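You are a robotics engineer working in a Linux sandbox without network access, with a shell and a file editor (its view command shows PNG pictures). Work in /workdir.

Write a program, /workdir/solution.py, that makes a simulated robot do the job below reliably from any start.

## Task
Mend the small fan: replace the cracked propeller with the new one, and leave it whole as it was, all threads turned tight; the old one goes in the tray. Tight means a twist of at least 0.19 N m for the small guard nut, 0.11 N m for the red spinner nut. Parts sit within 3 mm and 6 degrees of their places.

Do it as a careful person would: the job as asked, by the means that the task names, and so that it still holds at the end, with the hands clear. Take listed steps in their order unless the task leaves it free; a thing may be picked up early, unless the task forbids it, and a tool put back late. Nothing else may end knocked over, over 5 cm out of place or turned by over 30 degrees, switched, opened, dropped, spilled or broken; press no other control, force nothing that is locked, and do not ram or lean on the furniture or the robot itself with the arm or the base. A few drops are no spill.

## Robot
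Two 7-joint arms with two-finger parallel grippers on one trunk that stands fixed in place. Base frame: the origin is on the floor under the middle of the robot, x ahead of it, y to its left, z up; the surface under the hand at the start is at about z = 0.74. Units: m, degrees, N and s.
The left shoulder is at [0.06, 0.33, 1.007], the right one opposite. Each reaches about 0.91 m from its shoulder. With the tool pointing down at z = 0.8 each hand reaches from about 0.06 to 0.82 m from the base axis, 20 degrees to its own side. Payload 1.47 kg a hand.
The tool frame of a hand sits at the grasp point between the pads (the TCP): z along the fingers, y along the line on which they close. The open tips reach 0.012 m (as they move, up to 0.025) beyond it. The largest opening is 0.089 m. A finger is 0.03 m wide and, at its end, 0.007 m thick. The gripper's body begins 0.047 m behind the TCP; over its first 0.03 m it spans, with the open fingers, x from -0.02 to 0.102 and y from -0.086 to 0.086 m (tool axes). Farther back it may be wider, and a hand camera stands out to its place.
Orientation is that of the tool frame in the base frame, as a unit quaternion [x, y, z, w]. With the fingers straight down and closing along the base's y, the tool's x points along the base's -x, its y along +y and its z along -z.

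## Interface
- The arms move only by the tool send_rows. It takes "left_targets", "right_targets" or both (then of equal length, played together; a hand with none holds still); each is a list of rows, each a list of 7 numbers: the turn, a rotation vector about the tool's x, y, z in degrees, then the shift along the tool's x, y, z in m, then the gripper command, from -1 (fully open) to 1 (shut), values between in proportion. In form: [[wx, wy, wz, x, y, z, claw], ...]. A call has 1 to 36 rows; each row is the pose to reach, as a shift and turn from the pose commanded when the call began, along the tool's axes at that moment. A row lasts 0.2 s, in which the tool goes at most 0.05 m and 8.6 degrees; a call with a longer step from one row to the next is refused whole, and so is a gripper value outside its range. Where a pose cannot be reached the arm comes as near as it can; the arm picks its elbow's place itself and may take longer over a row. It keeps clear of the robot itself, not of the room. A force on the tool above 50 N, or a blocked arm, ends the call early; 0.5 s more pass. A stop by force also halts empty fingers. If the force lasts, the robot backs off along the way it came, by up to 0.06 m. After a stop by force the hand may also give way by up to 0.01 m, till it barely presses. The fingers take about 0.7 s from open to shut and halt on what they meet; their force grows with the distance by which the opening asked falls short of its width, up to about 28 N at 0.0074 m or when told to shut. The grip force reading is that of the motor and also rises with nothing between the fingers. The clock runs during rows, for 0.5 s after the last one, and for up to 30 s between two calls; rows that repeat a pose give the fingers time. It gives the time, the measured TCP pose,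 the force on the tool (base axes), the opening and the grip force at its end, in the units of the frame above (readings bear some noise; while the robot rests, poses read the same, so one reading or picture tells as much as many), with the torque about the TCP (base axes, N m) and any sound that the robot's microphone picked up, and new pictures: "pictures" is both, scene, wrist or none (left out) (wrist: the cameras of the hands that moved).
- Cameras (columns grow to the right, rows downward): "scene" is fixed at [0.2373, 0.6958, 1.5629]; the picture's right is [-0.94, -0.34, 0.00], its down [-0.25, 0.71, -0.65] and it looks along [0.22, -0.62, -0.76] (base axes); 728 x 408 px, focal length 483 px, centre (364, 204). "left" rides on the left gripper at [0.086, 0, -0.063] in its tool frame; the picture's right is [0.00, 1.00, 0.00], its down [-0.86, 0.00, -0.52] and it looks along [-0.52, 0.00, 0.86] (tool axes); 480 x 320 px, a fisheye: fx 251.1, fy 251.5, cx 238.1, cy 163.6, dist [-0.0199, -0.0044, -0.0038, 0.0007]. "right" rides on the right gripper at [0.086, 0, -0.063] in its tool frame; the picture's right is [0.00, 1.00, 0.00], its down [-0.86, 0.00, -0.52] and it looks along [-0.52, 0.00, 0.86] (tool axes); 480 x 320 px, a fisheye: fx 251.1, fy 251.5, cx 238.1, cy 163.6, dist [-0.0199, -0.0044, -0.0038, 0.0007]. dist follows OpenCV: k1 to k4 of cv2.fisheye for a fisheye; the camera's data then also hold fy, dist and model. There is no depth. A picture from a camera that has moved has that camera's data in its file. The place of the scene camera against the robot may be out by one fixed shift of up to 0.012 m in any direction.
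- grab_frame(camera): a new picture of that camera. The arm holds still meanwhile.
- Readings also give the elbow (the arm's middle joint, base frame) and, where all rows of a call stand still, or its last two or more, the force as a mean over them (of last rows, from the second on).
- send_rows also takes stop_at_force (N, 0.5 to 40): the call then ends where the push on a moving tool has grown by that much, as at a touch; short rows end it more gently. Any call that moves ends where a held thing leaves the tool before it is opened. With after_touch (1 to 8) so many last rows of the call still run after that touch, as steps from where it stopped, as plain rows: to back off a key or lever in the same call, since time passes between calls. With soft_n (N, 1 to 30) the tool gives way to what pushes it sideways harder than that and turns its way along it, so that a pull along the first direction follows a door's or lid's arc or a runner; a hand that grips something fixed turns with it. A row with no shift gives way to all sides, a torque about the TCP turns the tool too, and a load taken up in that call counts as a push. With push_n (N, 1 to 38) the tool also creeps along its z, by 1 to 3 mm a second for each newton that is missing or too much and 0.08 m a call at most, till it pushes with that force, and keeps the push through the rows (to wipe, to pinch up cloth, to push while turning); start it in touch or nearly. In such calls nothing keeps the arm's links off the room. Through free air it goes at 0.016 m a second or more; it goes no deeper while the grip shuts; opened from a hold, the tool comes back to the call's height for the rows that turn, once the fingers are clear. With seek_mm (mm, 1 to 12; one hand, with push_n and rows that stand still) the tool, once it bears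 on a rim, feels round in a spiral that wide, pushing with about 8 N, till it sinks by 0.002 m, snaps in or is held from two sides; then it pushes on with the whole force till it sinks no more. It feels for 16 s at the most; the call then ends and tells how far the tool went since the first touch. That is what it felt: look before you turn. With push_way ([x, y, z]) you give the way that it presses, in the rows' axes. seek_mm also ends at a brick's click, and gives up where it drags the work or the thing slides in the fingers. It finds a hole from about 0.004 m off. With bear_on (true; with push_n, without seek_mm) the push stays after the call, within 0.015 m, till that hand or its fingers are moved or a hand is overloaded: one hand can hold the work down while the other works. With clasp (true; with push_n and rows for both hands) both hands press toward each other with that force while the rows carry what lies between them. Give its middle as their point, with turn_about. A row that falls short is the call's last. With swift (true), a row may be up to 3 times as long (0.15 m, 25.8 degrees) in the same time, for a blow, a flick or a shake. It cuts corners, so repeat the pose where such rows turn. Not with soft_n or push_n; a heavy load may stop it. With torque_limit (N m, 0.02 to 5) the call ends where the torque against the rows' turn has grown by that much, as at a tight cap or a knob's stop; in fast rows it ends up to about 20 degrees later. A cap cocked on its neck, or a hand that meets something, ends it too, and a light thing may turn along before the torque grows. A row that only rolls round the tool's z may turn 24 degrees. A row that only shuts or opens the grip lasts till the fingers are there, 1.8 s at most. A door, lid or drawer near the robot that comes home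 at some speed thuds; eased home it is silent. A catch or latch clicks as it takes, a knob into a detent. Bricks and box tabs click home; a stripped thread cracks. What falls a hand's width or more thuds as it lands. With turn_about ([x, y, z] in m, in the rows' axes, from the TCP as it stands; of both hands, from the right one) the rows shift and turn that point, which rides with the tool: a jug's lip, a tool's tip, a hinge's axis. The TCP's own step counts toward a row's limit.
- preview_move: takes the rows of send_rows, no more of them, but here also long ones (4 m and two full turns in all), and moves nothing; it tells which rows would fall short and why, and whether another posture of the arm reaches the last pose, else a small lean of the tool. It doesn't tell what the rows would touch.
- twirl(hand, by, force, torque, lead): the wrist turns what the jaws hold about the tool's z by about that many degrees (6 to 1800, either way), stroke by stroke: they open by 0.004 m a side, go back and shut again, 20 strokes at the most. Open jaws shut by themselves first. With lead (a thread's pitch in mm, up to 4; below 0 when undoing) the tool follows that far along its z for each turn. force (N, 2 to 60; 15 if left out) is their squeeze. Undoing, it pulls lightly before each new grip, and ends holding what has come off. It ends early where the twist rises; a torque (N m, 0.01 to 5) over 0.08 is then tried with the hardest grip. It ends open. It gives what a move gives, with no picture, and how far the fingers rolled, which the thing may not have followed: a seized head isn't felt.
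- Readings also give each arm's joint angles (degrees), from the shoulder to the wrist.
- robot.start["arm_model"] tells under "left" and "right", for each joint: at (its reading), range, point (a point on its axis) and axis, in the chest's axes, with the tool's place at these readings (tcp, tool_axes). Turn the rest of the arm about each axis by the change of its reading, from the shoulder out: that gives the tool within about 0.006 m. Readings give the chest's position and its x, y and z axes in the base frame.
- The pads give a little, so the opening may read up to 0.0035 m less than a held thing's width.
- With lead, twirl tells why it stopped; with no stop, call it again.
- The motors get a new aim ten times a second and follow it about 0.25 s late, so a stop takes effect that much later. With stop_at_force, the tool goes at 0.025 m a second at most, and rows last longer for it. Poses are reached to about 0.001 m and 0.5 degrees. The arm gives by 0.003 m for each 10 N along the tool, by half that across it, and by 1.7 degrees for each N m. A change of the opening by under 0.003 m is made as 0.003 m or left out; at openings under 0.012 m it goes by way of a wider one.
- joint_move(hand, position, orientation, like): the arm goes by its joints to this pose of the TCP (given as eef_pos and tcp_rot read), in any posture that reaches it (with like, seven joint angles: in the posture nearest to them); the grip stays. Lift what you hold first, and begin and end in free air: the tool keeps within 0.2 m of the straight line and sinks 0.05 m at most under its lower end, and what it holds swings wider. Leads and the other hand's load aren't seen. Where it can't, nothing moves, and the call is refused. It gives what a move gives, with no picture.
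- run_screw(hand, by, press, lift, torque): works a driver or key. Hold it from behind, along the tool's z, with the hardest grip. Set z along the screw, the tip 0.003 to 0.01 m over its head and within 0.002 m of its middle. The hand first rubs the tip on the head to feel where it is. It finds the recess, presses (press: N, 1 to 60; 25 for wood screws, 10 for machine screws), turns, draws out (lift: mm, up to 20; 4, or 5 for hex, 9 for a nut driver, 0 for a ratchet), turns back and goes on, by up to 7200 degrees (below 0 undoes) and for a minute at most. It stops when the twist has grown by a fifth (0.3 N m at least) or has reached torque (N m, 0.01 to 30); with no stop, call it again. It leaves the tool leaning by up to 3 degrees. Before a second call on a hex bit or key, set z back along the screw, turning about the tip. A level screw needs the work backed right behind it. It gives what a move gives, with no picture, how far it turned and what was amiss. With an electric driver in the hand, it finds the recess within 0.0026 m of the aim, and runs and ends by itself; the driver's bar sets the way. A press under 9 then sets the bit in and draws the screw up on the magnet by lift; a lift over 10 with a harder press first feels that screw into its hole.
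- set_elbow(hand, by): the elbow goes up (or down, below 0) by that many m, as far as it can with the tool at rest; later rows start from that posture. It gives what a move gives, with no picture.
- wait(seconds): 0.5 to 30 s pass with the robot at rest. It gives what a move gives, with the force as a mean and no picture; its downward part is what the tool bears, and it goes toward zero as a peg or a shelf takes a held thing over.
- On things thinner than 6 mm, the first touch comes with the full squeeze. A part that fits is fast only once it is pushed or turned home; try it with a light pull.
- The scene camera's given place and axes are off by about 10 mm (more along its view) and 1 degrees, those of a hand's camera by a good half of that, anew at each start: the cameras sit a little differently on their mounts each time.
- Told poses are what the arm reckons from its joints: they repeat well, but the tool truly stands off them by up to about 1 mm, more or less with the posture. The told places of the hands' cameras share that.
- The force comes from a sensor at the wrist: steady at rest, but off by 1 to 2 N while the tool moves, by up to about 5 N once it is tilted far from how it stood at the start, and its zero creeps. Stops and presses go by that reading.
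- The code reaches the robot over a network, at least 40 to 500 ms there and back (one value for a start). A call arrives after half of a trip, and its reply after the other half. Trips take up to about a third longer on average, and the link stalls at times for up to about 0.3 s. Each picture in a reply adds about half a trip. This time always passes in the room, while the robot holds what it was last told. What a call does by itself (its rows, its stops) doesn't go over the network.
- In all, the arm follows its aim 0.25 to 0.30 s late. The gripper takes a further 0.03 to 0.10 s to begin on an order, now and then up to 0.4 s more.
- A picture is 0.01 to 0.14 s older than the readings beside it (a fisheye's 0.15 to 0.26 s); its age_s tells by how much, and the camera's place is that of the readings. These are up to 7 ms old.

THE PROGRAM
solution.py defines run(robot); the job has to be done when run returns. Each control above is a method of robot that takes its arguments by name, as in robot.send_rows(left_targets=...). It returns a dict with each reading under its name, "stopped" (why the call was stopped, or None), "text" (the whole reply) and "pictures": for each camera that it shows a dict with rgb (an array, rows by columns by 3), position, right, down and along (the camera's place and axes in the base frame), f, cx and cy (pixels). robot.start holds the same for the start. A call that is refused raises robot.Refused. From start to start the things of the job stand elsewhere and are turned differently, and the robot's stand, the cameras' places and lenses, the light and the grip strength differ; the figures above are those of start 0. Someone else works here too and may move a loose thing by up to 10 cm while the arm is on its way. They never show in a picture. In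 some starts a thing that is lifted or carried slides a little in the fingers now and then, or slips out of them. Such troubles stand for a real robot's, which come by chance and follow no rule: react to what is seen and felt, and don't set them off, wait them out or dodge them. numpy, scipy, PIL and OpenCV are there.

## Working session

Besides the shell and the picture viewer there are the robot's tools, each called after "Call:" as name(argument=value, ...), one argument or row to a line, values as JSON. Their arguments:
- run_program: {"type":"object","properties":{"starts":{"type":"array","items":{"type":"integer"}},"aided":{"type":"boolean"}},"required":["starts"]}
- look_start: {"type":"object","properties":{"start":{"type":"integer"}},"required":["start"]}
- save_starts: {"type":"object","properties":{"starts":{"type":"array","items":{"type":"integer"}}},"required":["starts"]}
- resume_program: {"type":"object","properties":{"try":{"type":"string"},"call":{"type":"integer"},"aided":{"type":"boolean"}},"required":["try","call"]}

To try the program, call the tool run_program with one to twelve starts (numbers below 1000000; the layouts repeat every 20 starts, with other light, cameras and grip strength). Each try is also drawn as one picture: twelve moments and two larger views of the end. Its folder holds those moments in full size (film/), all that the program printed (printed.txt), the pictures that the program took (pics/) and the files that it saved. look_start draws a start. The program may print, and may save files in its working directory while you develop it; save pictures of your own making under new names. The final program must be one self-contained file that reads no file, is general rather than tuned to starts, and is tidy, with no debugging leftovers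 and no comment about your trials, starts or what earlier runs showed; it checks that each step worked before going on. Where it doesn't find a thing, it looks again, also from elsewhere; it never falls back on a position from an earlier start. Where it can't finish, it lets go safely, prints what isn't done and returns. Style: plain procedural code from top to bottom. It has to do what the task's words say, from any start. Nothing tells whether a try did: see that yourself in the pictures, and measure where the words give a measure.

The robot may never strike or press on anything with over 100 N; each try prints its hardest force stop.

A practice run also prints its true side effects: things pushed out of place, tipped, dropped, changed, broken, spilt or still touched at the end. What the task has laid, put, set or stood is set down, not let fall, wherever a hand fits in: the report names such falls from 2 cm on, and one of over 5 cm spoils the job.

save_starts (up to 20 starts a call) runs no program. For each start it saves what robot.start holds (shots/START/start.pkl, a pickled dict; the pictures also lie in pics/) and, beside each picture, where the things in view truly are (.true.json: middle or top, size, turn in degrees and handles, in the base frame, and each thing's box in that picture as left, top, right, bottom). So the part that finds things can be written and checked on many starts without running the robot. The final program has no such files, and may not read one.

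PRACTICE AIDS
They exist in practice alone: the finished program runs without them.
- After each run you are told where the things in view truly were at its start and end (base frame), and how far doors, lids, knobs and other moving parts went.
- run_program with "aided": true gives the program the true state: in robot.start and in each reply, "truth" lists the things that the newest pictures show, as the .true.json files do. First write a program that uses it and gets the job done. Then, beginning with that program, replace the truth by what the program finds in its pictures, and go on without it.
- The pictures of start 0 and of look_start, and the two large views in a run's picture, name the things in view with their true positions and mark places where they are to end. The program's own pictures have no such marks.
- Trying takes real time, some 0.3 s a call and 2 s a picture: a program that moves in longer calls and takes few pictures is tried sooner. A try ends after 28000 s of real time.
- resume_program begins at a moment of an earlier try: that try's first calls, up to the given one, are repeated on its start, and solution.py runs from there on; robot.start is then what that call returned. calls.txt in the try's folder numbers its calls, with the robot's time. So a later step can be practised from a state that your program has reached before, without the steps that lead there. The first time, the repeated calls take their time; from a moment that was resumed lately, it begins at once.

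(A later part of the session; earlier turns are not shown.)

```bash
cd /workdir; cat src/40_handle.py src/50_locate.py
```

```text
# ---------------------------------------------------------------- handling

def hand_outline(point, facing):
    """Points round the gripper and its camera, seen from above."""
    corners = np.array([[0.12, 0.025], [0.12, -0.025], [0.03, 0.08], [0.03, -0.08], [-0.03, 0.08], [-0.03, -0.08],
                        [-0.045, 0]])
    return point + corners[:, :1] * unit(facing) + corners[:, 1:] * unit(facing + 90)


def gap_to_fan(points):
    """How far the points stay from the fan's rim and lugs, seen from above."""
    fan = state['fan'][RIGHT]
    lugs = [apart(points, fan + PIN_CIRCLE * unit(angle)) - 0.017 for angle in state['lugs']]
    return np.min([apart(points, fan) - GUARD_RADIUS, *lugs], 0)


def best_facing(hand, point, choices):
    """Of these facings the one that keeps the wrist off its stops and the hand off the fan, with least turning."""
    def cost(facing):
        wound = winding(hand, point, facing)
        beside = point[2] < state['table'] + LUG_TOP - 0.02 and apart(point, state['fan'][hand]) > 0.1
        crowding = max(0, 0.03 - gap_to_fan(hand_outline(point, facing)).min()) if beside else 0
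        return 100 * max(0, abs(wound - 180) - 155) + 20000 * crowding + abs(wound - wound_now(hand))
    return min(choices, key=cost)


def grip(hand, thing, top):
    """From just above, take a round thing by its upper end and note where that sits in the tool's frame."""
    if lower(hand, top + up(thing['above']), step=0.003) and place(hand)[2] > top[2] + thing['above'] + 0.004:
        shift(hand, up(0.02))
        raise Trouble(f"the fingers came down on the {thing['name']}")
    if abs(set_fingers(hand, 0) - thing['width']) > 0.003:
        let_go(hand, thing)
        raise Trouble(f"the fingers did not close on the {thing['name']}")
    note_held(hand, top)


def note_held(hand, top):
    """The shut fingers centre a thing between them; along them it stays where it was seen."""
    state['held'] = attitude(hand).inv().apply(top - place(hand)) * [1, 0, 1]
    state['taken'] = place(hand), attitude(hand)


def let_go(hand, thing, rise=0.035):
    set_fingers(hand, thing['opening'])
    shift(hand, up(0.012), up(rise - 0.012), step=0.012)


def put_back(hand):
    """Leave what the hand holds where it was taken, or where it is if it does not come free, and draw back."""
    if state['opening'][hand] == 0 and reading(hand, 'opening') > 0.003 and 'taken' in state:
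        point, rotation = state.pop('taken')
        if apart(place(hand), point) > 0.01 and not shift(hand, up(0.05), step=0.005, stop_at_force=8):
            travel(hand, point + up(0.05), rotation, HIGH)
        touch(hand, point[2] - 0.005)
        set_fingers(hand, reading(hand, 'opening') + 0.012)
    if place(hand)[2] < state['table'] + CLEAR:
        shift(hand, attitude(hand).apply([0, 0, -0.05]), stop_at_force=8)


def held_top(hand):
    return place(hand) + attitude(hand).apply(state['held'])


def take(hand, thing, top, facing):
    """Grip a thing whose place is well known."""
    set_fingers(hand, thing['opening'])
    reach(hand, top, down(facing))
    move(hand, top + up(0.04), rotation=down(facing))
    grip(hand, thing, top)


def pick(hand, thing, top, facing):
    """Look closely at a thing that should be at `top` and grip it."""
    rotation = down(facing)
    set_fingers(hand, thing['opening'])
    reach(hand, top, rotation)
    top, _ = sight(hand, thing['mark'], top, rotation, [0.02, 0, 0.06], 0.012)
    if top is None:
        raise Trouble(f"the {thing['name']} is not where it was seen")
    move(hand, level(top, place(hand)[2] - 0.01), top + up(0.04), rotation=rotation)
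    grip(hand, thing, top)


def check_held(hand, thing):
    if reading(hand, 'opening') < thing['width'] - 0.006:
        raise Slipped(f"the {thing['name']} slipped out")


def lift(hand, thing, way=up(0.04)):
    """Lift the held thing and, if it lay low beside the fan, draw it out from under the rim."""
    off = place(hand) - state['fan'][hand]
    out = max(0, 0.15 + thing['radius'] - apart(off + way, 0)) if off[2] < 0.11 else 0
    shift(hand, way, out * unit(bearing(off)), step=0.008)


def carry(hand, thing, top, rotation, height):
    """Take the held thing, by way of the TCP height given, to where its top is at `top`."""
    travel(hand, top - rotation.apply(state['held']), rotation, height, step=0.03, hold=2)
    check_held(hand, thing)


def set_down(hand, thing, foot, rotation, height):
    """Stand the held thing on the spot and note where its top is; False, still holding it, if it stays too high."""
    top = foot + up(thing['height'])
    carry(hand, thing, top + up(0.05), rotation, height)
    if not touch(hand, place(hand)[2] - 0.06, step=0.003):
        raise Trouble(f"nothing was felt under the {thing['name']}")
    if held_top(hand)[2] > top[2] + 0.013:
        return False
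    state['at'][thing['name']] = level(held_top(hand), top[2])
    let_go(hand, thing)
    return True


def feel_into(hand, aim, depth):
    """Find a hole by touch and enter it `depth` deep. With the TCP at `aim` the held thing should just meet its mouth.

    The highest touch marks the rim, so a thing that has slid down in the fingers is allowed for.
    """
    facing = facing_of(attitude(hand))
    rim = aim[2]
    for number, (x, y) in enumerate(((0, 0), (2.5, 0), (-2.5, 0), (0, 0), (0, 2), (0, -2), (5, 0), (-5, 0),
                                     (2.5, 2), (2.5, -2), (-2.5, 2), (-2.5, -2), (7.5, 0), (-7.5, 0), (0, 0))):
        spot = level(aim + (x * unit(facing) + y * unit(facing + 90)) / 1000, rim)
        if number:
            shift(hand, up(rim + 0.009 - place(hand)[2]), step=0.004)
        lower(hand, spot, depth + 0.002, step=0.001)
        rim = max(rim, place(hand)[2])
        if place(hand)[2] > rim - depth:
            press(hand, 8, rim - depth - 0.0005, stride=0.002)
        if place(hand)[2] < rim - depth:
            return
    shift(hand, up(0.02))
    raise Trouble('the hole was not felt')


def feel_height(hand, top, beyond=0.006):
    """The height of a flat top, by a light touch with the shut fingers."""
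    set_fingers(hand, 0)
    move(hand, top + up(TIP + 0.014))
    lower(hand, top + up(TIP), beyond)
    height = place(hand)[2] - TIP
    shift(hand, up(0.03), step=0.015)
    return height


# ---------------------------------------------------------------- pins

PIN_INSET = 0.004           # a pin is held this far off the pads' middle, to keep them clear of the guard's wires


def plan_pin(angle, hole):
    """Which hand takes the pin at this lug, how it leans to reach it and which way it goes to the block."""
    for lean in range(0, 32, 2):
        for hand in (RIGHT, LEFT):
            over = state['fan'][hand] + (PIN_CIRCLE + PIN_INSET) * unit(angle) + up(0.195)
            if (span(hand, over, down(angle, lean)) <= MOST_SPAN and abs(winding(hand, over, angle) - 180) < 166
                    and span(hand, hole + up(0.06), down(0)) <= MOST_SPAN):
                home = state['fan'][hand] + PIN_CIRCLE * unit(angle) + up(TAB_TOP + PIN_HEAD)
                return dict(hand=hand, angle=angle, lean=lean, home=home, hole=hole, way=way_round(hand, angle, lean, hole))
    raise Trouble('a pin is out of reach')


def way_round(hand, angle, lean, hole):
    """Poses from over a lug to over a hole of the block: round the fan, low, and with the camera turned outward."""
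    fan = state['fan'][hand]
    turn = wrap(bearing(hole - fan) - angle)
    poses = []
    wound = winding(hand, fan + PIN_CIRCLE * unit(angle), angle)
    for part in np.linspace(0, 1, 21):
        radius = np.interp(part, [0, 0.15, 0.8, 1], [PIN_CIRCLE, 0.18, 0.18, apart(hole, fan)])
        point = fan + radius * unit(angle + turn * part) + up(np.interp(part, [0.15, 0.4], [0.2, 0.09]))
        wound = np.clip(wound + wrap(winding(hand, point, angle + turn * part) - wound), 14, 346)
        poses.append((point, within_reach(hand, point, down(facing_at(hand, point, wound), lean))))
    row = bearing(state['holes'][2] - state['holes'][0])
    facing = min(row, row + 180, key=lambda facing: abs(winding(hand, hole, facing) - wound))
    return poses + [(point, down(facing, lean))]


def grip_pin(hand, top, rotation, depth, beyond):
    """Look closely at a pin that should stand at `top` and grip its head, `depth` deep or as deep as it goes."""
    set_fingers(hand, PIN['opening'])
    reach(hand, top - rotation.apply([0.035, 0, 0.08]), rotation)
    top, _ = sight(hand, PIN_MARK, top, rotation, [0.035, 0, 0.08], 0.008)
    if top is None:
        raise Slipped('a pin is not where it should be')
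    goal = top - up(depth) + PIN_INSET * unit(facing_of(rotation)) - rotation.apply([0, 0, TIP])
    move(hand, level(goal, place(hand)[2] - 0.02), goal + up(0.02), rotation=rotation, step=0.03)
    lower(hand, goal, beyond)
    if place(hand)[2] > goal[2] + depth - 0.005 or abs(set_fingers(hand, 0) - PIN['width']) > 0.002:
        let_go(hand, PIN)
        raise Trouble('the fingers did not get a pin')
    note_held(hand, top)
    return top


def insert_pin(hand, mouth, rotation, depth, trust):
    """From above a hole, feel the held pin's shank into it; `trust` is the weight of the hole as now seen."""
    move(hand, mouth + up(0.054) - rotation.apply(state['held']), rotation=rotation, step=0.02, hold=2)
    seen = find_round(look(hand), HOLE_MARK, mouth, 0.006)
    check_held(hand, PIN)
    if seen is not None:
        mouth = mouth + trust * (seen - mouth)
    aim = mouth + up(PIN_HEAD + PIN_SHANK) - rotation.apply(state['held'])
    move(hand, aim + up(0.014), rotation=rotation, step=0.01)
    check_held(hand, PIN)
    feel_into(hand, aim, depth)


def stand_pin(hand, pin, rotation, trust):
    """Leave the held pin standing in its hole of the block."""
    insert_pin(hand, pin['hole'], rotation, 0.004, trust)
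    touch(hand, place(hand)[2] - 0.012, force=5)
    let_go(hand, dict(PIN, opening=0.03), 0.05)
    if find_round(look(hand), PIN_MARK, pin['hole'] + up(PIN_HEAD), 0.005) is None:
        raise Slipped('a pin does not stand in the block')


def park_pin(pin, top=None):
    """Draw a pin out of its lug and stand it in the block; `top` is given if it stands loose on the lug."""
    hand = work_with(pin['hand'])
    seen = grip_pin(hand, pin['home'] if top is None else top, down(pin['angle'], pin['lean']),
                    TAB_TOP + PIN_HEAD - LUG_TOP, 0.003)
    if top is None:
        pin['home'] = seen
    shift(hand, up(0.036), step=0.003)
    check_held(hand, PIN)
    follow(hand, pin['way'][1:])
    stand_pin(hand, pin, pin['way'][-1][1], 1.0)


def take_from_block(pin, top):
    hand = work_with(pin['hand'])
    depth = PIN_HEAD - 0.0012 - (FINGER_HALF + PIN_INSET) * np.sin(np.radians(pin['lean']))
    grip_pin(hand, top, pin['way'][-1][1], depth, 0)
    shift(hand, up(0.02), step=0.005)
    return hand


def fit_pin(pin):
    hand = take_from_block(pin, pin['hole'] + up(PIN_HEAD))
    follow(hand, pin['way'][:0:-1])
    rotation = down(pin['angle'], pin['lean'])
    insert_pin(hand, pin['home'] - up(PIN_HEAD), rotation, 0.0022, 0.6)
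    snapped = press(hand, 30, pin['home'][2] - rotation.apply(state['held'])[2] + 0.0015)
    let_go(hand, PIN, 0.026)
    for _ in range(3):
        if press_pin(pin, snapped):
            return
        grip_pin(hand, pin['home'] + up(0.005), rotation, 0.011, 0)
        let_go(hand, PIN, 0.026)
    raise Trouble('a pin did not go home')


def press_pin(pin, snapped):
    """Press the pin's head with the shut fingers unless it is home; True if it is then as low as it was at first."""
    hand, rotation = pin['hand'], down(pin['angle'], pin['lean'])
    set_fingers(hand, 0)
    inset = min(PIN_INSET + 0.002 * pin['lean'], FINGER_HALF - 0.002)
    goal = pin['home'] + inset * unit(pin['angle']) - rotation.apply([0, 0, TIP])
    goal += up(min(FINGER_HALF, inset + PIN_RADIUS) * np.sin(np.radians(pin['lean'])))
    move(hand, goal + up(0.013), rotation=rotation, hold=1)
    lower(hand, goal, 0.004)
    print('done: pin stands', snapped, place(hand)[2] - goal[2])
    if not snapped or place(hand)[2] > goal[2] + 0.001:
        snapped = press(hand, 38, goal[2] - 0.003)
        move(hand, goal + up(0.008), rotation=rotation, hold=1)
        lower(hand, goal, 0.004)
    proud = place(hand)[2] - goal[2]
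    print('done: pin pressed', snapped, proud)
    shift(hand, up(0.03), step=0.01)
    return -0.003 < proud < (0.002 if snapped else 0.001)


# ---------------------------------------------------------------- threads

def twirl(hand, thing, **options):
    text = take_reply(state['robot'].twirl(hand=hand, **options))['text']
    state['opening'][hand] = 0 if 'still held' in text else thing['opening']
    return text


def unscrew(hand):
    for _ in range(6):
        if 'still held' in twirl(hand, SPINNER, by=-1500, force=28, lead=-1):
            return
    raise Trouble('the spinner nut did not come off')


def withstands(hand, twist):
    """Whether the nut between the fingers stands up to this twist within a few degrees."""
    set_fingers(hand, 0)
    zero = reading(hand, 'torque')[2]
    for _ in range(6):
        send(hand, [[0, 0, 0.5, 0, 0, 0]] * 3)
        if reading(hand, 'torque')[2] - zero > twist:
            return True
    return False


def tighten(hand, nut):
    for _ in range(7):
        text = twirl(hand, nut, by=1500, force=20, lead=1, torque=1.4 * nut['twist'])
        if 'rose to the torque' in text and withstands(hand, 1.3 * nut['twist']):
            return
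    let_go(hand, nut)
    raise Trouble(f"the {nut['name']} did not get tight")


# ---------------------------------------------------------------- looking for things

# Places for a view of the table from high up: an offset from the fan and a facing.
STATIONS = {LEFT: (([0.03, 0.38, 0.40], 0), ([-0.03, 0.38, 0.38], -90), ([-0.03, 0.42, 0.38], 90)),
            RIGHT: (([0.05, -0.30, 0.36], 0), ([-0.10, -0.30, 0.34], 170), ([0.0, -0.15, 0.36], 90),
                    ([0.0, -0.38, 0.38], -90))}


def survey(hand, order=None):
    """Pictures of the table on the hand's side, from one station after another."""
    if state['opening'][hand] or reading(hand, 'opening') < 0.003:
        set_fingers(hand, FULL_OPENING)
    for number in order or range(len(STATIONS[hand])):
        offset, facing = STATIONS[hand][number]
        reach(hand, state['fan'][hand] + offset, down(facing))
        yield look(hand)


def locate_block(hand):
    """The holes of the pin block, from left to right."""
    fan = state['fan'][hand]
    for picture in survey(hand, (1, 2, 3, 0)):
        holes = find_block(picture, fan + [-0.12, -0.2, 0])
        if holes is not None:
            facing = best_facing(hand, holes[1], bearing(holes[2] - holes[0]) + np.array([0, 180]))
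            picture = view_from(hand, holes[1], down(facing), [0.02, 0, 0.09])
            holes = [find_round(picture, HOLE_MARK, hole, 0.008) for hole in holes]
            if all(hole is not None for hole in holes):
                return sorted(holes, key=lambda hole: -hole[1])
    raise Trouble('the pin block was not found')


def locate_tray(hand):
    for picture in survey(hand):
        tray = find_tray(picture, state['fan'][hand] + [0, -0.28, 0])
        if tray is not None:
            return tray
    raise Trouble('the tray was not found')


def locate_new_propeller(hand):
    """The top of the new propeller's hub and the direction of its blades."""
    fan = state['fan'][hand]
    for picture in survey(hand):
        hub = find_propeller(picture, fan + [0, 0.3, 0], 0.36)
        if hub is not None:
            facing = best_facing(hand, hub + up(0.2), bearing(hub - fan) + np.array([-40, 0, 40]))
            picture = view_from(hand, hub, down(facing), [-0.02, 0, 0.21])
            hub = find_propeller(picture, hub, 0.16)
            hub = None if hub is None else find_round(picture, BORE_MARK, hub, 0.03)
            if hub is not None:
                return hub, blade_turn(picture, 'green', hub)
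    raise Trouble('the new propeller was not found')


def locate_guard(hand):
    """The badge of the front guard on the table and the direction of its tabs."""
    around = state['at'][GUARD['name']]
    tops = grid(around, 0.2, 0.003)
    for picture in views_round(hand, around):
        scores = badge_scores(picture, tops)
        if scores.max() > 0.15:
            rotation = down(state['lugs'][0] + 300)
            top, picture = sight(hand, BADGE_MARK, best_cell(tops, scores), rotation, [-0.01, 0, 0.14], 0.02)
            if top is not None:
                return top, tab_turn(picture, top)
    raise Trouble('the front guard was not found')


def locate_spinner(hand):
    around = state['at'][SPINNER['name']]
    for picture in views_round(hand, around):
        top = find_round(picture, SPINNER_MARK, around, 0.14)
        if top is not None:
            return top
    raise Trouble('the spinner nut was not found')


def spot_for_guard(hand):
    """The free place on the table with most room for the guard's rim and tabs."""
    fan = state['fan'][hand]
    cells = grid(fan + [0, 0.38, 0.008], 0.39, 0.004)
    space = np.minimum(room(list(survey(hand)), cells), gap_to_fan(cells))
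    gaps = [space - GUARD_RADIUS]
    for angle in state['lugs']:
        tab = np.round(-0.131 * unit(angle)[:2] / 0.004).astype(int)
        gaps.append(np.roll(space, tab, (0, 1)) - 0.009)
    gap = np.where(apart(cells, SHOULDER[hand]) < 0.64, np.min(gaps, 0), -1)
    return level(best_cell(cells, np.minimum(gap, 0.04) - 0.03 * apart(cells, fan)), fan[2])


def spot_for_spinner(hand):
    fan = state['fan'][hand]
    cells = grid(fan + [0, -0.25, 0.008], 0.3, 0.004)
    space = np.minimum(room(list(survey(hand, (0, 1))), cells), apart(cells, state['holes'][1]) - 0.05)
    score = np.minimum(space, 0.06) + np.minimum(gap_to_fan(cells), 0.1) - 0.1 * apart(cells, fan + [-0.15, 0, 0])
    return level(best_cell(cells, score), fan[2])


def within_tray(points):
    """How far points lie inside the tray's wall; outside it is below zero."""
    middle, turn, half = state['tray']
    return np.minimum(half[0] - np.abs((points - middle) @ unit(turn)),
                      half[1] - np.abs((points - middle) @ unit(turn + 90))) - 0.002


def spot_in_tray(hand):
    """Where the hub goes and which way the camera and a blade face, with most room for blades and hand."""
    middle = state['tray'][0] + up(TRAY_FLOOR)
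    hubs = grid(middle, 0.024, 0.004).reshape(-1, 1, 3)
    best = -1, None, None
    for facing in np.arange(0, 360, 5.0):
        if abs(winding(hand, middle, facing) - 180) > 155:
            continue
        lobes = hubs + 0.043 * unit(facing + np.array([0, 120, 240]))
        gaps = np.minimum(np.minimum(within_tray(lobes) - 0.002, gap_to_fan(lobes)).min(1) - 0.055,
                          gap_to_fan(hubs + hand_outline(np.zeros(3), facing)).min(1))
        if gaps.max() > best[0]:
            best = gaps.max(), hubs[gaps.argmax(), 0], facing
    return best[1:]
```

```bash
cd /workdir; cat src/60_fallen.py
```

```text
# ---------------------------------------------------------------- things that have fallen

LOW_LEAN = 65               # with this lean the fingers take a thing off the table so as to turn it by a right angle
RIM_DROOP = 14              # the guard tilts by this much in a grip on its rim


def patch_votes(picture, thing, cells):
    """How strongly the picture shows, at each cell, a patch of the thing's colour that is short in all directions."""
    measure, least, most, usual = thing['patch']
    image = picture[measure]
    long = []
    for way in unit(np.arange(0, 180, 11.25))[:, :2] * (most // 2):
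        line = cv2.line(np.zeros((most, most), np.uint8), np.int32(np.round(most // 2 - way)).tolist(),
                        np.int32(np.round(most // 2 + way)).tolist(), 1)
        long.append(cv2.morphologyEx(image, cv2.MORPH_OPEN, line))
    disc = cv2.getStructuringElement(cv2.MORPH_ELLIPSE, (least, least))
    patches = cv2.morphologyEx(image - np.max(long, 0), cv2.MORPH_OPEN, disc)
    patches = cv2.GaussianBlur(patches, (0, 0), max(1.3, least / 2.5))
    ground = cv2.blur(np.float32(picture[thing['ground'][0]] > thing['ground'][1]), (most, most))
    patches *= np.minimum(ground / 0.6, 1) ** 2 / usual
    return np.nan_to_num(sample(dict(picture, patches=patches), 'patches', cells)).astype(np.float32)


def search(*looks, others=(), radius=0.017):
    """Where a thing is that the hand has just lost: the place on which pictures from several sides agree.

    It may have several `looks`. The `others` are the tops of things that look alike; nothing under them or within
    the radius counts.
    """
    loser = state['hand']
    state['tray'] = locate_tray(work_with(RIGHT))
    around = level(state['lost'], state['table'])
    hand = work_with(min(SHOULDER, key=lambda hand: apart(around, SHOULDER[hand])))
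    layers = [np.stack([grid(around + up(height), thing['roll'], 0.003) for height in np.arange(*thing['heights'], 0.005)])
              for thing in looks]
    cells = np.concatenate(layers)
    possible = cells[..., 1] < state['fan'][hand][1] + 0.62
    for other in others:
        possible &= (apart(cells, other) > radius) | (cells[..., 2] > other[2] + 0.04)
    votes = []
    for side, needed in ((None, 0.75), (loser, 0.7), (OTHER[loser], 0.4)):
        for picture in survey(work_with(side)) if side else views_round(hand, around):
            votes.append(np.concatenate([patch_votes(picture, thing, layer) for thing, layer in zip(looks, layers)]))
        ranked = np.sort(votes, 0)
        agreed = possible * (ranked[-3] + 0.2 * ranked[-5:].sum(0))
        print('done: search', looks[0]['name'], agreed.max(), best_cell(cells, agreed))
        if agreed.max() > needed:
            return best_cell(cells, agreed)
    raise Trouble(f"the fallen {looks[0]['name']} was not found")


def hand_points(opening):
    """Points on the fingers, the gripper's body and its camera, in the tool's frame."""
    fingers = [(x, opening / 2 + y, z) for x in np.linspace(-FINGER_HALF, FINGER_HALF, 5)
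               for y, z in ((0, TIP), (0.007, TIP), (0.012, 0.015), (0.015, -0.005))]
    body = [(x, y, z) for x in (-0.033, 0.033) for y in (0.015, 0.052) for z in np.arange(-0.05, -0.2, -0.02)]
    half = np.array([*fingers, *body, (0, opening / 2 + 0.048, -0.045), (-0.056, 0.015, -0.085),
                     (-0.056, 0.015, -0.12), (0.095, 0.015, -0.06), (0.11, 0.015, -0.08)])
    return np.r_[half, half * [1, -1, 1]]


def clearance(points):
    """How far points stay from the fan, the tray's wall and the block."""
    height = points[..., 2] - state['table']
    return np.min([np.max([gap_to_fan(points), 0.08 - height, height - BADGE_TOP], 0),
                   np.maximum(np.abs(within_tray(points)) - 0.004, height - TRAY_RIM),
                   np.maximum(apart(points[..., None, :], state['holes']).min(-1) - 0.02, height - 0.03)], 0)


def can_hold(hand, point, rotation):
    return span(hand, point, rotation) <= MOST_SPAN and abs(winding(hand, point, facing_of(rotation)) - 180) < 160


def plan_grab(thing, point, hands, facings, leans):
    """The hand, TCP and rotation with most room for a grip; ways that have failed come last."""
    square = len(leans) == 1
    above = thing['above'] if square else TIP - 0.006
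    body = hand_points(thing['opening'] + 0.016)
    low = point[2] < state['table'] + 0.08
    best = -0.018, None
    for hand, facing, lean, slide in product(hands, facings, leans, (0, -0.009, 0.009)):
        rotation = down(facing, lean)
        goal = point - rotation.apply([0 if square else slide - 0.009 * np.sin(np.radians(lean)), 0, above])
        if square:
            rotation = within_reach(hand, goal, rotation)
        steep = lean < LOW_LEAN or 30 <= abs(wrap(facing - outward(hand, goal))) <= 100
        if (slide and (lean or square)) or not steep or not can_hold(hand, goal, rotation):
            continue
        back = -rotation.apply([0, 0, 0.07])
        way = goal + np.array([0 * back, back / 2, back, back + up(0.04), back + up(0.08)])
        score = min(clearance(way[:, None] + rotation.apply(body)).min(), 0.012) if low else 0
        score -= 0.00006 * abs(lean) + 0.2 * abs(slide) + 0.004 * hands.index(hand)
        score -= 0.00001 * abs(winding(hand, goal, facing) - 180)
        score -= 0.01 * sum(abs(wrap(facing - failed, 180)) < 35 for failed in state['failed'])
        if score > best[0]:
            best = score, (hand, goal, rotation)
    if best[1] is None:
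        raise Trouble(f"the fingers cannot get at the fallen {thing['name']}")
    print('done: grab', best[0], best[1][0], facing_of(best[1][2]), best[1][2].apply([0, 0, 1]))
    return best[1]


def grab(thing, point, hands, facings, leans=(0,)):
    """Grip a fallen thing however it lies and lift it; returns the hand."""
    hand, goal, rotation = plan_grab(thing, point, hands, facings, leans)
    back = -rotation.apply([0, 0, 0.07])
    set_fingers(work_with(hand), thing['opening'] + 0.016)
    reach(hand, goal + back, down(facing_of(rotation)))
    move(hand, goal + back + up(0.08), rotation=rotation)
    if not shift(hand, goal + back - place(hand), step=0.005, stop_at_force=4):
        shift(hand, goal - place(hand), step=0.003, stop_at_force=3)
    shift(hand, up(0.0015))
    if np.linalg.norm(place(hand) - goal) > 0.011 or not 0.004 < set_fingers(hand, 0) < thing['width'] + 0.014:
        state['failed'].append(facing_of(rotation))
        set_fingers(hand, thing['opening'] + 0.016)
        shift(hand, back, up(0.08))
        raise Trouble(f"the fingers did not get the fallen {thing['name']}")
    state['failed'].clear()
    note_held(hand, point)
    lift(hand, thing, back)
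    return hand


def lay(hand, thing, point, rotation, force=3):
    """Put the held thing down, however it is held, with the noted place on it over the point."""
    goal = point - rotation.apply(state['held'])
    move(hand, level(place(hand), max(place(hand)[2], state['table'] + 0.2)))
    travel(hand, goal + up(0.03 + 0.3 * thing['radius']), rotation, CLEAR + 0.4 * thing['radius'], step=0.03)
    if reading(hand, 'opening') < 0.003:
        raise Slipped(f"the {thing['name']} slipped out")
    touch(hand, goal[2] - 0.02, force, step=0.003)
    let_go(hand, dict(thing, opening=reading(hand, 'opening') + 0.014), 0.06)
    state['lost'] = state['at'][thing['name']] = point


def spot_for_turning():
    """A free place for the right hand to turn a small thing, and the way its fingers point when they lie low."""
    hand = work_with(RIGHT)
    fan = state['fan'][hand]
    cells = grid(fan + [0.05, -0.3, 0.008], 0.3, 0.004)
    space = room(list(survey(hand)), cells)[::4, ::4]
    spots = cells[::4, ::4]
    usable = (apart(spots, SHOULDER[hand]) > 0.27) & (apart(spots, SHOULDER[hand]) < 0.62)
    usable &= (space > 0.025) & (gap_to_fan(spots) > 0.07) & (within_tray(spots) < 0)
    best = -np.inf, None
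    for spot, free in zip(spots[usable], space[usable]):
        for facing in outward(hand, spot) + np.array([-90, -60, -35, 35, 60, 90]):
            body = np.concatenate([down(facing, lean).apply(hand_points(0.04)) for lean in (LOW_LEAN, 0, LOW_LEAN - 90)])
            score = min(clearance(spot + up(0.018) + body).min(), 0.04) + min(free, 0.09)
            if score > best[0]:
                best = score, (spot, facing)
    if best[1] is None:
        raise Trouble('there is no room to turn a fallen thing')
    print('done: turning spot', best[0], best[1][0] - fan, best[1][1])
    return best[1]


def lie_of(hand, thing, spot, facing):
    """Look straight down on a small thing: the picture, its middle and the direction of its axis (None if upright)."""
    picture = view_from(hand, spot, down(facing), [0.07, 0, 0.1])
    cells = grid(spot, 0.04, 0.0005)
    values = sample(picture, thing['patch'][0], cells)
    plain, most = np.nanpercentile(values, [50, 99])
    points = cells[largest_patch(values > 0.4 * plain + 0.6 * most)]
    if most - plain < 0.3 or len(points) < 500:
        raise Trouble(f"the {thing['name']} is not where it was put")
    middle = points.mean(0)
    spreads, axes = np.linalg.eigh(np.cov(points[:, :2].T))
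    print('done: lie', len(points), most - plain, np.sqrt(spreads), middle)
    if spreads[1] < 1.22 ** 2 * spreads[0]:
        return picture, middle, None
    if thing is SPINNER:
        return picture, middle, facing + wrap(bearing(axes[:, 0]) - facing, 180)
    axis = bearing(axes[:, 1] * np.sum(((points - middle)[:, :2] @ axes[:, 1]) ** 3))
    return picture, middle - 0.0033 * unit(axis), axis


def grip_small(hand, thing, middle, rotation, goal):
    """Come down beside a small thing until the fingertips are just off the table and grip it."""
    set_fingers(hand, thing['opening'] + 0.006)
    move(hand, level(goal, state['table'] + 0.13))
    move(hand, place(hand), rotation=rotation)
    move(hand, goal + up(0.035), rotation=rotation, hold=1)
    lower(hand, goal, 0.004)
    shift(hand, up(0.0015))
    if place(hand)[2] > goal[2] + 0.006 or abs(set_fingers(hand, 0) - thing['width']) > 0.004:
        let_go(hand, thing, 0.08)
        raise Trouble(f"the fingers did not get the {thing['name']}")
    note_held(hand, middle)
    shift(hand, up(0.04))


def turn_small(thing, point):
    """Fetch a fallen pin or spinner nut and turn it by right angles until its right end is up.

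    The spinner nut then stands on the table; a pin is left in the right hand, which leans by LOW_LEAN - 90.
    """
    spot, facing = spot_for_turning()
    hand = grab(thing, point, [RIGHT, LEFT], range(0, 360, 15), (0, -28, 25, LOW_LEAN))
    if hand == LEFT:
        lay(hand, thing, state['fan'][hand] + [-0.175, -0.09, 0.008], down(180))
        raise Trouble(f"the {thing['name']} was passed to the other hand")
    lay(hand, thing, spot, down(facing))
    for _ in range(8):
        picture, middle, axis = lie_of(hand, thing, spot, facing)
        top = level(middle, state['table'] + SPINNER_HEIGHT)
        if thing is SPINNER and axis is None and find_round(picture, HOLE_MARK, top, 0.005) is None:
            state['at'][thing['name']] = top
            return
        ahead = facing if axis is None else axis
        if abs(wrap(ahead - facing)) > 15:
            across = best_facing(hand, middle, (ahead, ahead + 180))
            grip_small(hand, thing, middle, down(across), level(middle, state['table'] + TIP))
            lay(hand, thing, spot, down(across + facing - ahead))
            continue
        grip_small(hand, thing, middle, down(ahead, LOW_LEAN), level(middle - 0.018 * unit(ahead), state['table'] + 0.0245))
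        if thing is PIN and axis is not None:
            state['held'] -= attitude(hand).inv().apply(PIN_HEAD / 2 * unit(ahead))
            return
        lay(hand, thing, spot, down(facing, LOW_LEAN - 90))
    raise Trouble(f"the {thing['name']} could not be turned upright")


def recover_spinner():
    """Stand the spinner nut on the table, wherever it has come to rest."""
    fan = state['fan'][RIGHT]
    point = search(SPINNER)
    if apart(point, fan) < 0.008 and point[2] > fan[2] + SPINNER_FOOT:
        hand = work_with(RIGHT)
        reach(hand, point, down(facing_at(hand, fan, 180)))
        return take_spinner_off(feel_height(hand, level(fan, fan[2] + SHAFT_TOP + SPINNER_HEIGHT), 0.018))
    if apart(point, fan) < GUARD_RADIUS and point[2] > fan[2] + 0.08 and OLD_PROPELLER['name'] not in state['at']:
        discard_old_propeller()
        state['lost'] = point
        point = search(SPINNER)
    turn_small(SPINNER, point)


def upright_pin(hand, top, rotation):
    """From two views, the top of a pin that stands on its shank near `top`, or None."""
    set_fingers(hand, 0.06)
    reach(hand, top, rotation)
    sights = []
    for offset in ([0.06, 0, 0.09], [-0.015, 0, 0.065]):
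        picture = view_from(hand, top, rotation, offset)
        seen = find_round(picture, PIN_MARK, top, 0.017)
        if seen is None:
            return None
        ray = camera(picture)[0] - seen
        sights.append((seen, ray / ray[2]))
    (first, steep), (second, flat) = sights
    top = first + steep * ((second - first) @ (steep - flat)) / np.sum((steep - flat) ** 2)
    near = unit(bearing(flat))
    wall, beyond = sample(picture, 'black', top + np.array([PIN_RADIUS * near - up(PIN_HEAD / 2), -0.0103 * near]))
    print('done: upright pin', top, wall, beyond)
    return top if beyond < wall - 0.7 else None


def recover_pin(pin):
    """Stand a pin that has slipped out in its hole of the block."""
    hand, seated = work_with(pin['hand']), pin['hole'] + up(PIN_HEAD)
    if apart(state['lost'], pin['home']) < 0.08:
        top = upright_pin(hand, pin['home'] + up(0.005), down(pin['angle'], pin['lean']))
        if top is not None:
            return park_pin(pin, top)
    if apart(state['lost'], seated) < 0.08:
        top = upright_pin(hand, seated + up(0.005), pin['way'][-1][1])
        if top is not None and np.linalg.norm(top - seated) < 0.004:
            return
        if top is not None:
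            return stand_pin(take_from_block(pin, top), pin, pin['way'][-1][1], 1.0)
    others = [other['hole'] for other in state['pins'] if other is not pin] + [
        top for name, top in state['at'].items() if name == OLD_PROPELLER['name']]
    turn_small(PIN, search(PIN, others=others))
    row = bearing(state['holes'][2] - state['holes'][0])
    rotations = [down(row + turn, LOW_LEAN - 90) for turn in (90, 270, 60, 120, 240, 300)]
    over = pin['hole'] + up(0.03)

    def room_for_hand(rotation):
        body = over + rotation.apply(hand_points(0.03)[20:] - state['held'])
        return can_hold(RIGHT, over, rotation), round(min(0.015, clearance(body[body[:, 2] > over[2] + 0.015]).min()), 3)

    rotation = max(rotations, key=room_for_hand)
    move(RIGHT, level(place(RIGHT), state['table'] + 0.15), rotation=down(facing_of(attitude(RIGHT))))
    carry(RIGHT, PIN, pin['hole'] + up(0.1), rotation, 0.2)
    stand_pin(RIGHT, pin, rotation, 0.3)


def grab_flat(thing, top, hand, facings):
    """Grip a fallen guard or propeller by its middle; one that stands high beside the fan leans against it."""
    fan = state['fan'][hand]
    slant = np.hypot(thing['height'], 0.88 * thing['radius'])
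    lean = np.degrees(np.arcsin(min((top[2] - fan[2]) / slant, 0.97)) - np.arcsin(thing['height'] / slant))
    if apart(top, fan) < 0.1 or lean < 18:
        return grab(thing, top, [hand], facings)
    return grab(thing, top, [hand], bearing(fan - top) + np.array([0, -18, 18]), (lean,))


def take_by_rim(hand, boss):
    """Grip the overturned guard's rim on the near side, between two tabs, and lift it."""
    off = boss - state['fan'][hand]
    set_fingers(work_with(hand), 0.055)
    for angle in (180, 155, 205, 130):
        rotation = down(angle + 90)
        goal = level(boss + 0.117 * unit(angle), state['table'] + GUARD['height'] + TIP - 0.018)
        if not can_hold(hand, goal, rotation) or clearance(goal + rotation.apply(hand_points(0.055))).min() < 0:
            continue
        reach(hand, goal, rotation)
        move(hand, goal + up(0.05), rotation=rotation)
        if not lower(hand, goal, step=0.003) and 0.004 < set_fingers(hand, 0) < 0.013:
            note_held(hand, goal)
            out = max(0, 0.15 + GUARD['radius'] - apart(off, 0)) * unit(bearing(off))
            return shift(hand, up(0.04), out + [-0.03, 0, 0.02], step=0.008)
        let_go(hand, dict(GUARD, opening=0.055), 0.08)
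    raise Trouble('the fingers did not get the rim of the overturned front guard')


def turn_guard_over(boss):
    """Pass the overturned guard from the left hand, by its rim, to the right one, by its boss, and lay it on the fan."""
    take_by_rim(LEFT, boss)
    meet = np.array([0.40, 0.06, state['table'] + 0.46])
    move(LEFT, level(place(LEFT), meet[2] - 0.1), meet, rotation=down(RIM_DROOP - 90), step=0.03)
    move(LEFT, meet, rotation=down(RIM_DROOP - 90, 90), hold=2)
    badge, rotation = meet + [0.118, -0.066, 0], down(90, 90)
    set_fingers(RIGHT, 0.07)
    reach(RIGHT, badge - [0, 0.25, 0], down(90))
    move(RIGHT, badge - rotation.apply([0.05, 0, 0.1]), rotation=rotation, hold=2)
    picture, upright = look(RIGHT), down(90) * rotation.inv()
    picture.update(position=upright.apply(picture['position']), axes=upright.as_matrix() @ picture['axes'])
    badge = find_round(picture, BADGE_MARK, upright.apply(badge), 0.04)
    if badge is not None:
        move(RIGHT, upright.inv().apply(badge) - rotation.apply([0, 0, 0.05]), hold=1)
        shift(RIGHT, rotation.apply([0, 0, 0.06]), step=0.002, stop_at_force=2)
    if badge is None or abs(set_fingers(RIGHT, 0) - GUARD['width']) > 0.003:
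        set_fingers(RIGHT, 0.07)
        shift(RIGHT, [0, -0.1, 0])
        rest(RIGHT)
        raise Trouble('the right hand did not get the front guard')
    set_fingers(LEFT, 0.04)
    shift(LEFT, attitude(LEFT).apply([0, 0, -0.12]))
    state.update(held=up(GUARD['above']), taken=(state['fan'][RIGHT] + up(BADGE_TOP + GUARD['above']), down(90)))
    move(work_with(RIGHT), place(RIGHT), rotation=down(90))
    lay(RIGHT, GUARD, state['fan'][RIGHT] + up(BADGE_TOP), down(90))


def recover_guard():
    """Lay the front guard on its spot, by way of the fan if it is overturned or the spot is no longer free."""
    fan = state['fan'][LEFT]
    for _ in range(3):
        badge = search(GUARD, OVERTURNED_GUARD, others=[fan + up(HUB_FOOT)], radius=OLD_PROPELLER['radius'] + 0.01)
        if badge[2] < fan[2] + OVERTURNED_GUARD['heights'][1]:
            turn_guard_over(badge)
            continue
        if apart(badge, fan) < 0.03:
            state['spot'] = spot_for_guard(work_with(LEFT))
        hand = grab_flat(GUARD, badge, LEFT, range(0, 360, 15))
        facing = facing_of(attitude(hand))
        if abs(winding(hand, state['spot'], facing) - 180) > 160:
            facing = best_facing(hand, state['spot'], facing + np.array([120, 240]))
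        if set_down(hand, GUARD, state['spot'], down(facing), HIGH):
            return
        lay(hand, GUARD, fan + up(BADGE_TOP), down(best_facing(hand, fan + up(CLEAR), facing + np.array([0, 120, 240]))))
    raise Trouble('there is no room for the front guard')


def grab_propeller(thing, hub, hand):
    """Grip a fallen propeller by its hub, with a blade on the camera's side."""
    rotation = down(facing_at(work_with(hand), hub, 100))
    reach(hand, hub, rotation)
    picture = view_from(hand, hub, rotation, [0, 0, 0.17])
    ring = hub + 0.013 * unit(np.arange(0, 360, 10))
    unlike = sum(np.abs(picture[measure] - np.nanmedian(sample(picture, measure, ring))) for measure in ('green', 'warm'))
    turn = blade_turn(dict(picture, like=-unlike.clip(0.1, 0.4)), 'like', hub)
    return grab_flat(thing, hub, hand, turn + np.array([0, 120, 240]))


def recover_old_propeller():
    hand = grab_propeller(OLD_PROPELLER, search(OLD_PROPELLER, others=state['holes']), RIGHT)
    foot, facing = spot_in_tray(hand)
    lay(hand, OLD_PROPELLER, foot + up(HUB_HEIGHT), down(facing), force=6)


def recover_new_propeller():
    """Lay the new propeller back where it was, unless it has fallen flat on the open table."""
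    hub = search(NEW_PROPELLER)
    if hub[2] > state['table'] + HUB_HEIGHT + 0.006 or apart(hub, state['fan'][LEFT]) < 0.2:
        hand = grab_propeller(NEW_PROPELLER, hub, LEFT)
        home = state['at'][NEW_PROPELLER['name']]
        lay(hand, NEW_PROPELLER, home, down(best_facing(hand, home, np.arange(0, 360, 15))), force=6)
```

```bash
cd /workdir; cat src/80_run.py
```

```text
# ---------------------------------------------------------------- the job

def get_bearings():
    hand = work_with(RIGHT)
    views = calibrate(hand, find_fan(hand))
    state['lugs'] = pin_bearings(views, state['fan'][hand])
    state['holes'] = locate_block(hand)
    calibrate(work_with(LEFT), state['fan'][RIGHT] + up(BADGE_TOP))
    state['pins'] = [plan_pin(angle, hole) for angle, hole in zip(state['lugs'], state['holes'])]


def seat_guard(hand, rotation):
    """Lower the held guard onto the fan, turned a little to and fro until its tabs drop into the lugs, and let go."""
    seat = state['fan'][hand] + up(BADGE_TOP)
    carry(hand, GUARD, seat + up(0.025), rotation, 0.268)
    for turn in 1.2 * np.array([0, 1, 2, 3, -1, -2, -3, 4, 5, -4, -5, 0]):
        turned = spin(turn) * rotation
        aim = seat - turned.apply(state['held'])
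        move(hand, aim + up(0.018), rotation=turned, hold=1)
        lower(hand, aim, 0.005, force=4)
        if place(hand)[2] < aim[2] + 0.003:
            break
    let_go(hand, GUARD)


def take_guard_off():
    hand = work_with(LEFT)
    state['spot'] = spot_for_guard(hand)
    facing = state['lugs'][0] + 300
    take(hand, GUARD, state['fan'][hand] + up(BADGE_TOP), facing)
    shift(hand, up(0.015), step=0.004)
    if not set_down(hand, GUARD, state['spot'], down(facing), 0.268):
        seat_guard(hand, down(facing))
        raise Trouble('something was in the way of the front guard')


def take_spinner_off(height=None):
    """Unscrew the spinner nut and stand it on the table; `height` is that of its top if it is not down on the hub."""
    hand = work_with(RIGHT)
    fan = state['fan'][hand]
    spot = spot_for_spinner(hand)
    take(hand, SPINNER, level(fan, height or fan[2] + SPINNER_FOOT + SPINNER_HEIGHT), facing_at(hand, fan, 180))
    unscrew(hand)
    shift(hand, up(0.015), step=0.005)
    for _ in range(3):
        if set_down(hand, SPINNER, spot, down(best_facing(hand, spot, np.arange(0, 360, 15))), 0.215):
            return
        spot = spot_for_spinner(hand)
    raise Trouble('there is no room for the spinner nut')


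def take_old_propeller_off():
    hand = work_with(RIGHT)
    fan = state['fan'][hand]
    state['tray'] = locate_tray(hand)
    foot, facing = spot_in_tray(hand)
    hub = fan + up(HUB_FOOT + HUB_HEIGHT)
    state['blades'] = blade_turn(view_from(hand, hub, down(facing_at(hand, fan, 100)), [0, 0, 0.14]), 'red', hub)
    take(hand, OLD_PROPELLER, hub, best_facing(hand, hub, state['blades'] + np.array([0, 120, 240])))
    shift(hand, up(0.05), step=0.006)
    if not set_down(hand, OLD_PROPELLER, foot, down(facing), 0.235):
        let_go(hand, OLD_PROPELLER)
        raise Slipped('the cracked propeller did not go down into the tray')


def check_tray():
    """Make sure that the old propeller lies flat on the tray's floor."""
    hand = work_with(RIGHT)
    hub = state['at'][OLD_PROPELLER['name']]
    state['tray'] = locate_tray(hand)
    rotation = down(bearing(hub - state['fan'][hand]))
    reach(hand, hub, rotation)
    top, _ = sight(hand, BORE_MARK, hub, rotation, [0.02, 0, 0.1], 0.015)
    if top is None or within_tray(top) < 0.075 or abs(feel_height(hand, top) - hub[2]) > 0.003:
        raise Slipped('the cracked propeller does not lie flat in the tray')


def discard_old_propeller():
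    if OLD_PROPELLER['name'] not in state['at']:
        attempt(take_old_propeller_off, recover_old_propeller)
    attempt(check_tray, recover_old_propeller, again=True)


def tighten_guard_nut():
    hand = work_with(RIGHT)
    fan = state['fan'][hand]
    take(hand, GUARD_NUT, fan + up(GUARD_NUT_TOP), facing_at(hand, fan, 150))
    tighten(hand, GUARD_NUT)
    let_go(hand, GUARD_NUT, 0.09)


def fit_new_propeller():
    hand = work_with(LEFT)
    fan = state['fan'][hand]
    hub, turn = locate_new_propeller(hand)
    state['at'][NEW_PROPELLER['name']] = hub
    facing = best_facing(hand, hub, turn + np.arange(0, 360, 60))
    pick(hand, NEW_PROPELLER, hub, facing)
    lift(hand, NEW_PROPELLER)
    seat = fan + up(HUB_FOOT + HUB_HEIGHT)
    rotation = down(best_facing(hand, seat, facing + state['blades'] - turn + np.array([0, 120, 240])))
    mouth = fan + up(SHAFT_TOP + HUB_HEIGHT)
    carry(hand, NEW_PROPELLER, mouth + up(0.02), rotation, 0.235)
    feel_into(hand, mouth - rotation.apply(state['held']), 0.006)
    touch(hand, place(hand)[2] - 0.048, force=6, step=0.0025)
    let_go(hand, NEW_PROPELLER, 0.05)
    proud = feel_height(hand, seat + rotation.apply([0, 0.019, 0])) - seat[2]
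    print('done: hub proud by', proud)
    if abs(proud) > 0.002:
        raise Slipped('the new propeller is not down on its seat')


def fit_spinner():
    hand = work_with(RIGHT)
    fan = state['fan'][hand]
    top = locate_spinner(hand)
    pick(hand, SPINNER, top, best_facing(hand, top, np.arange(0, 360, 15)))
    lift(hand, SPINNER)
    rotation = down(facing_at(hand, fan, 150))
    mouth = fan + up(SHAFT_TOP + SPINNER_HEIGHT)
    carry(hand, SPINNER, mouth + up(0.018), rotation, 0.215)
    feel_into(hand, mouth - rotation.apply(state['held']), 0.0035)
    tighten(hand, SPINNER)
    let_go(hand, SPINNER)
    top = fan + up(SPINNER_FOOT + SPINNER_HEIGHT)
    proud = feel_height(hand, top) - top[2]
    print('done: spinner proud by', proud)
    if abs(proud) > 0.0015:
        raise Slipped('the spinner nut is not down on the hub')


def fit_guard():
    hand = work_with(LEFT)
    seat = state['fan'][hand] + up(BADGE_TOP)
    top, turn = locate_guard(hand)
    lug = np.mean([wrap(bearing(pin['home'] - state['fan'][pin['hand']]) - pin['angle']) for pin in state['pins']])
    lug += state['lugs'][0]
    turn = wrap(turn - lug, 120)
    pick(hand, GUARD, top, lug + turn + 300)
    rotation = down(facing_of(attitude(hand)) - turn)
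    lift(hand, GUARD)
    for tries_left in (2, 1, 0):
        seat_guard(hand, rotation)
        height = feel_height(hand, seat)
        print('done: guard proud by', height - seat[2])
        if height < seat[2] + 0.0008:
            return
        with suppress(Trouble):
            if tries_left:
                pick(hand, GUARD, level(seat, height), facing_of(rotation))
                continue
        raise Slipped('the front guard is not down in its seat')


def attempt(step, recover=None, again=False):
    """Do a step, anew after any trouble.

    A thing that slips away, or is missed time after time, is recovered; with `again` the step is then redone.
    """
    action = step
    for number in range(10):
        try:
            action()
            if action is step or not again:
                return
            action = step
        except Trouble as trouble:
            print(f'{trouble}; trying again')
            if recover and (isinstance(trouble, Slipped) or (action is step and number >= 2)):
                state['lost'], action = place(state['hand']), recover
            with suppress(Trouble):
                put_back(state['hand'])
    raise Trouble('too many tries have failed')


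def park_pins():
    for pin in state['pins']:
        attempt(partial(park_pin, pin), partial(recover_pin, pin))


def fit_pins():
    for pin in state['pins'][::-1]:
        attempt(partial(fit_pin, pin), partial(recover_pin, pin), again=True)


def run(robot):
    state.clear()
    state.update(robot=robot, now=robot.start, hand=RIGHT, table=NOMINAL_TABLE, fan={}, at={}, failed=[],
                 opening={LEFT: FULL_OPENING, RIGHT: FULL_OPENING}, mount={LEFT: np.zeros(6), RIGHT: np.zeros(6)},
                 gains={LEFT: np.ones(3), RIGHT: np.ones(3)})
    steps = [
        ('find the fan and the pin block', partial(attempt, get_bearings)),
        ('draw the guard pins', park_pins),
        ('take the front guard off', partial(attempt, take_guard_off, recover_guard)),
        ('take the spinner nut off', partial(attempt, take_spinner_off, recover_spinner)),
        ('lay the cracked propeller in the tray', discard_old_propeller),
        ('tighten the guard nut', partial(attempt, tighten_guard_nut)),
        ('fit the new propeller', partial(attempt, fit_new_propeller, recover_new_propeller, again=True)),
        ('fit and tighten the spinner nut', partial(attempt, fit_spinner, recover_spinner, again=True)),
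        ('fit the front guard', partial(attempt, fit_guard, recover_guard, again=True)),
        ('press the guard pins home', fit_pins),
    ]
    try:
        while steps:
            steps[0][1]()
            steps.pop(0)
        print('The fan is mended.')
    except (Trouble, robot.Refused) as trouble:
        print(f"Stopped: {trouble}. Not done: {'; '.join(name for name, _ in steps)}.")
    for action, hand in ((put_back, state['hand']), (rest, state['hand']), (rest, RIGHT), (rest, LEFT)):
        with suppress(Trouble, robot.Refused):
            action(hand)
```

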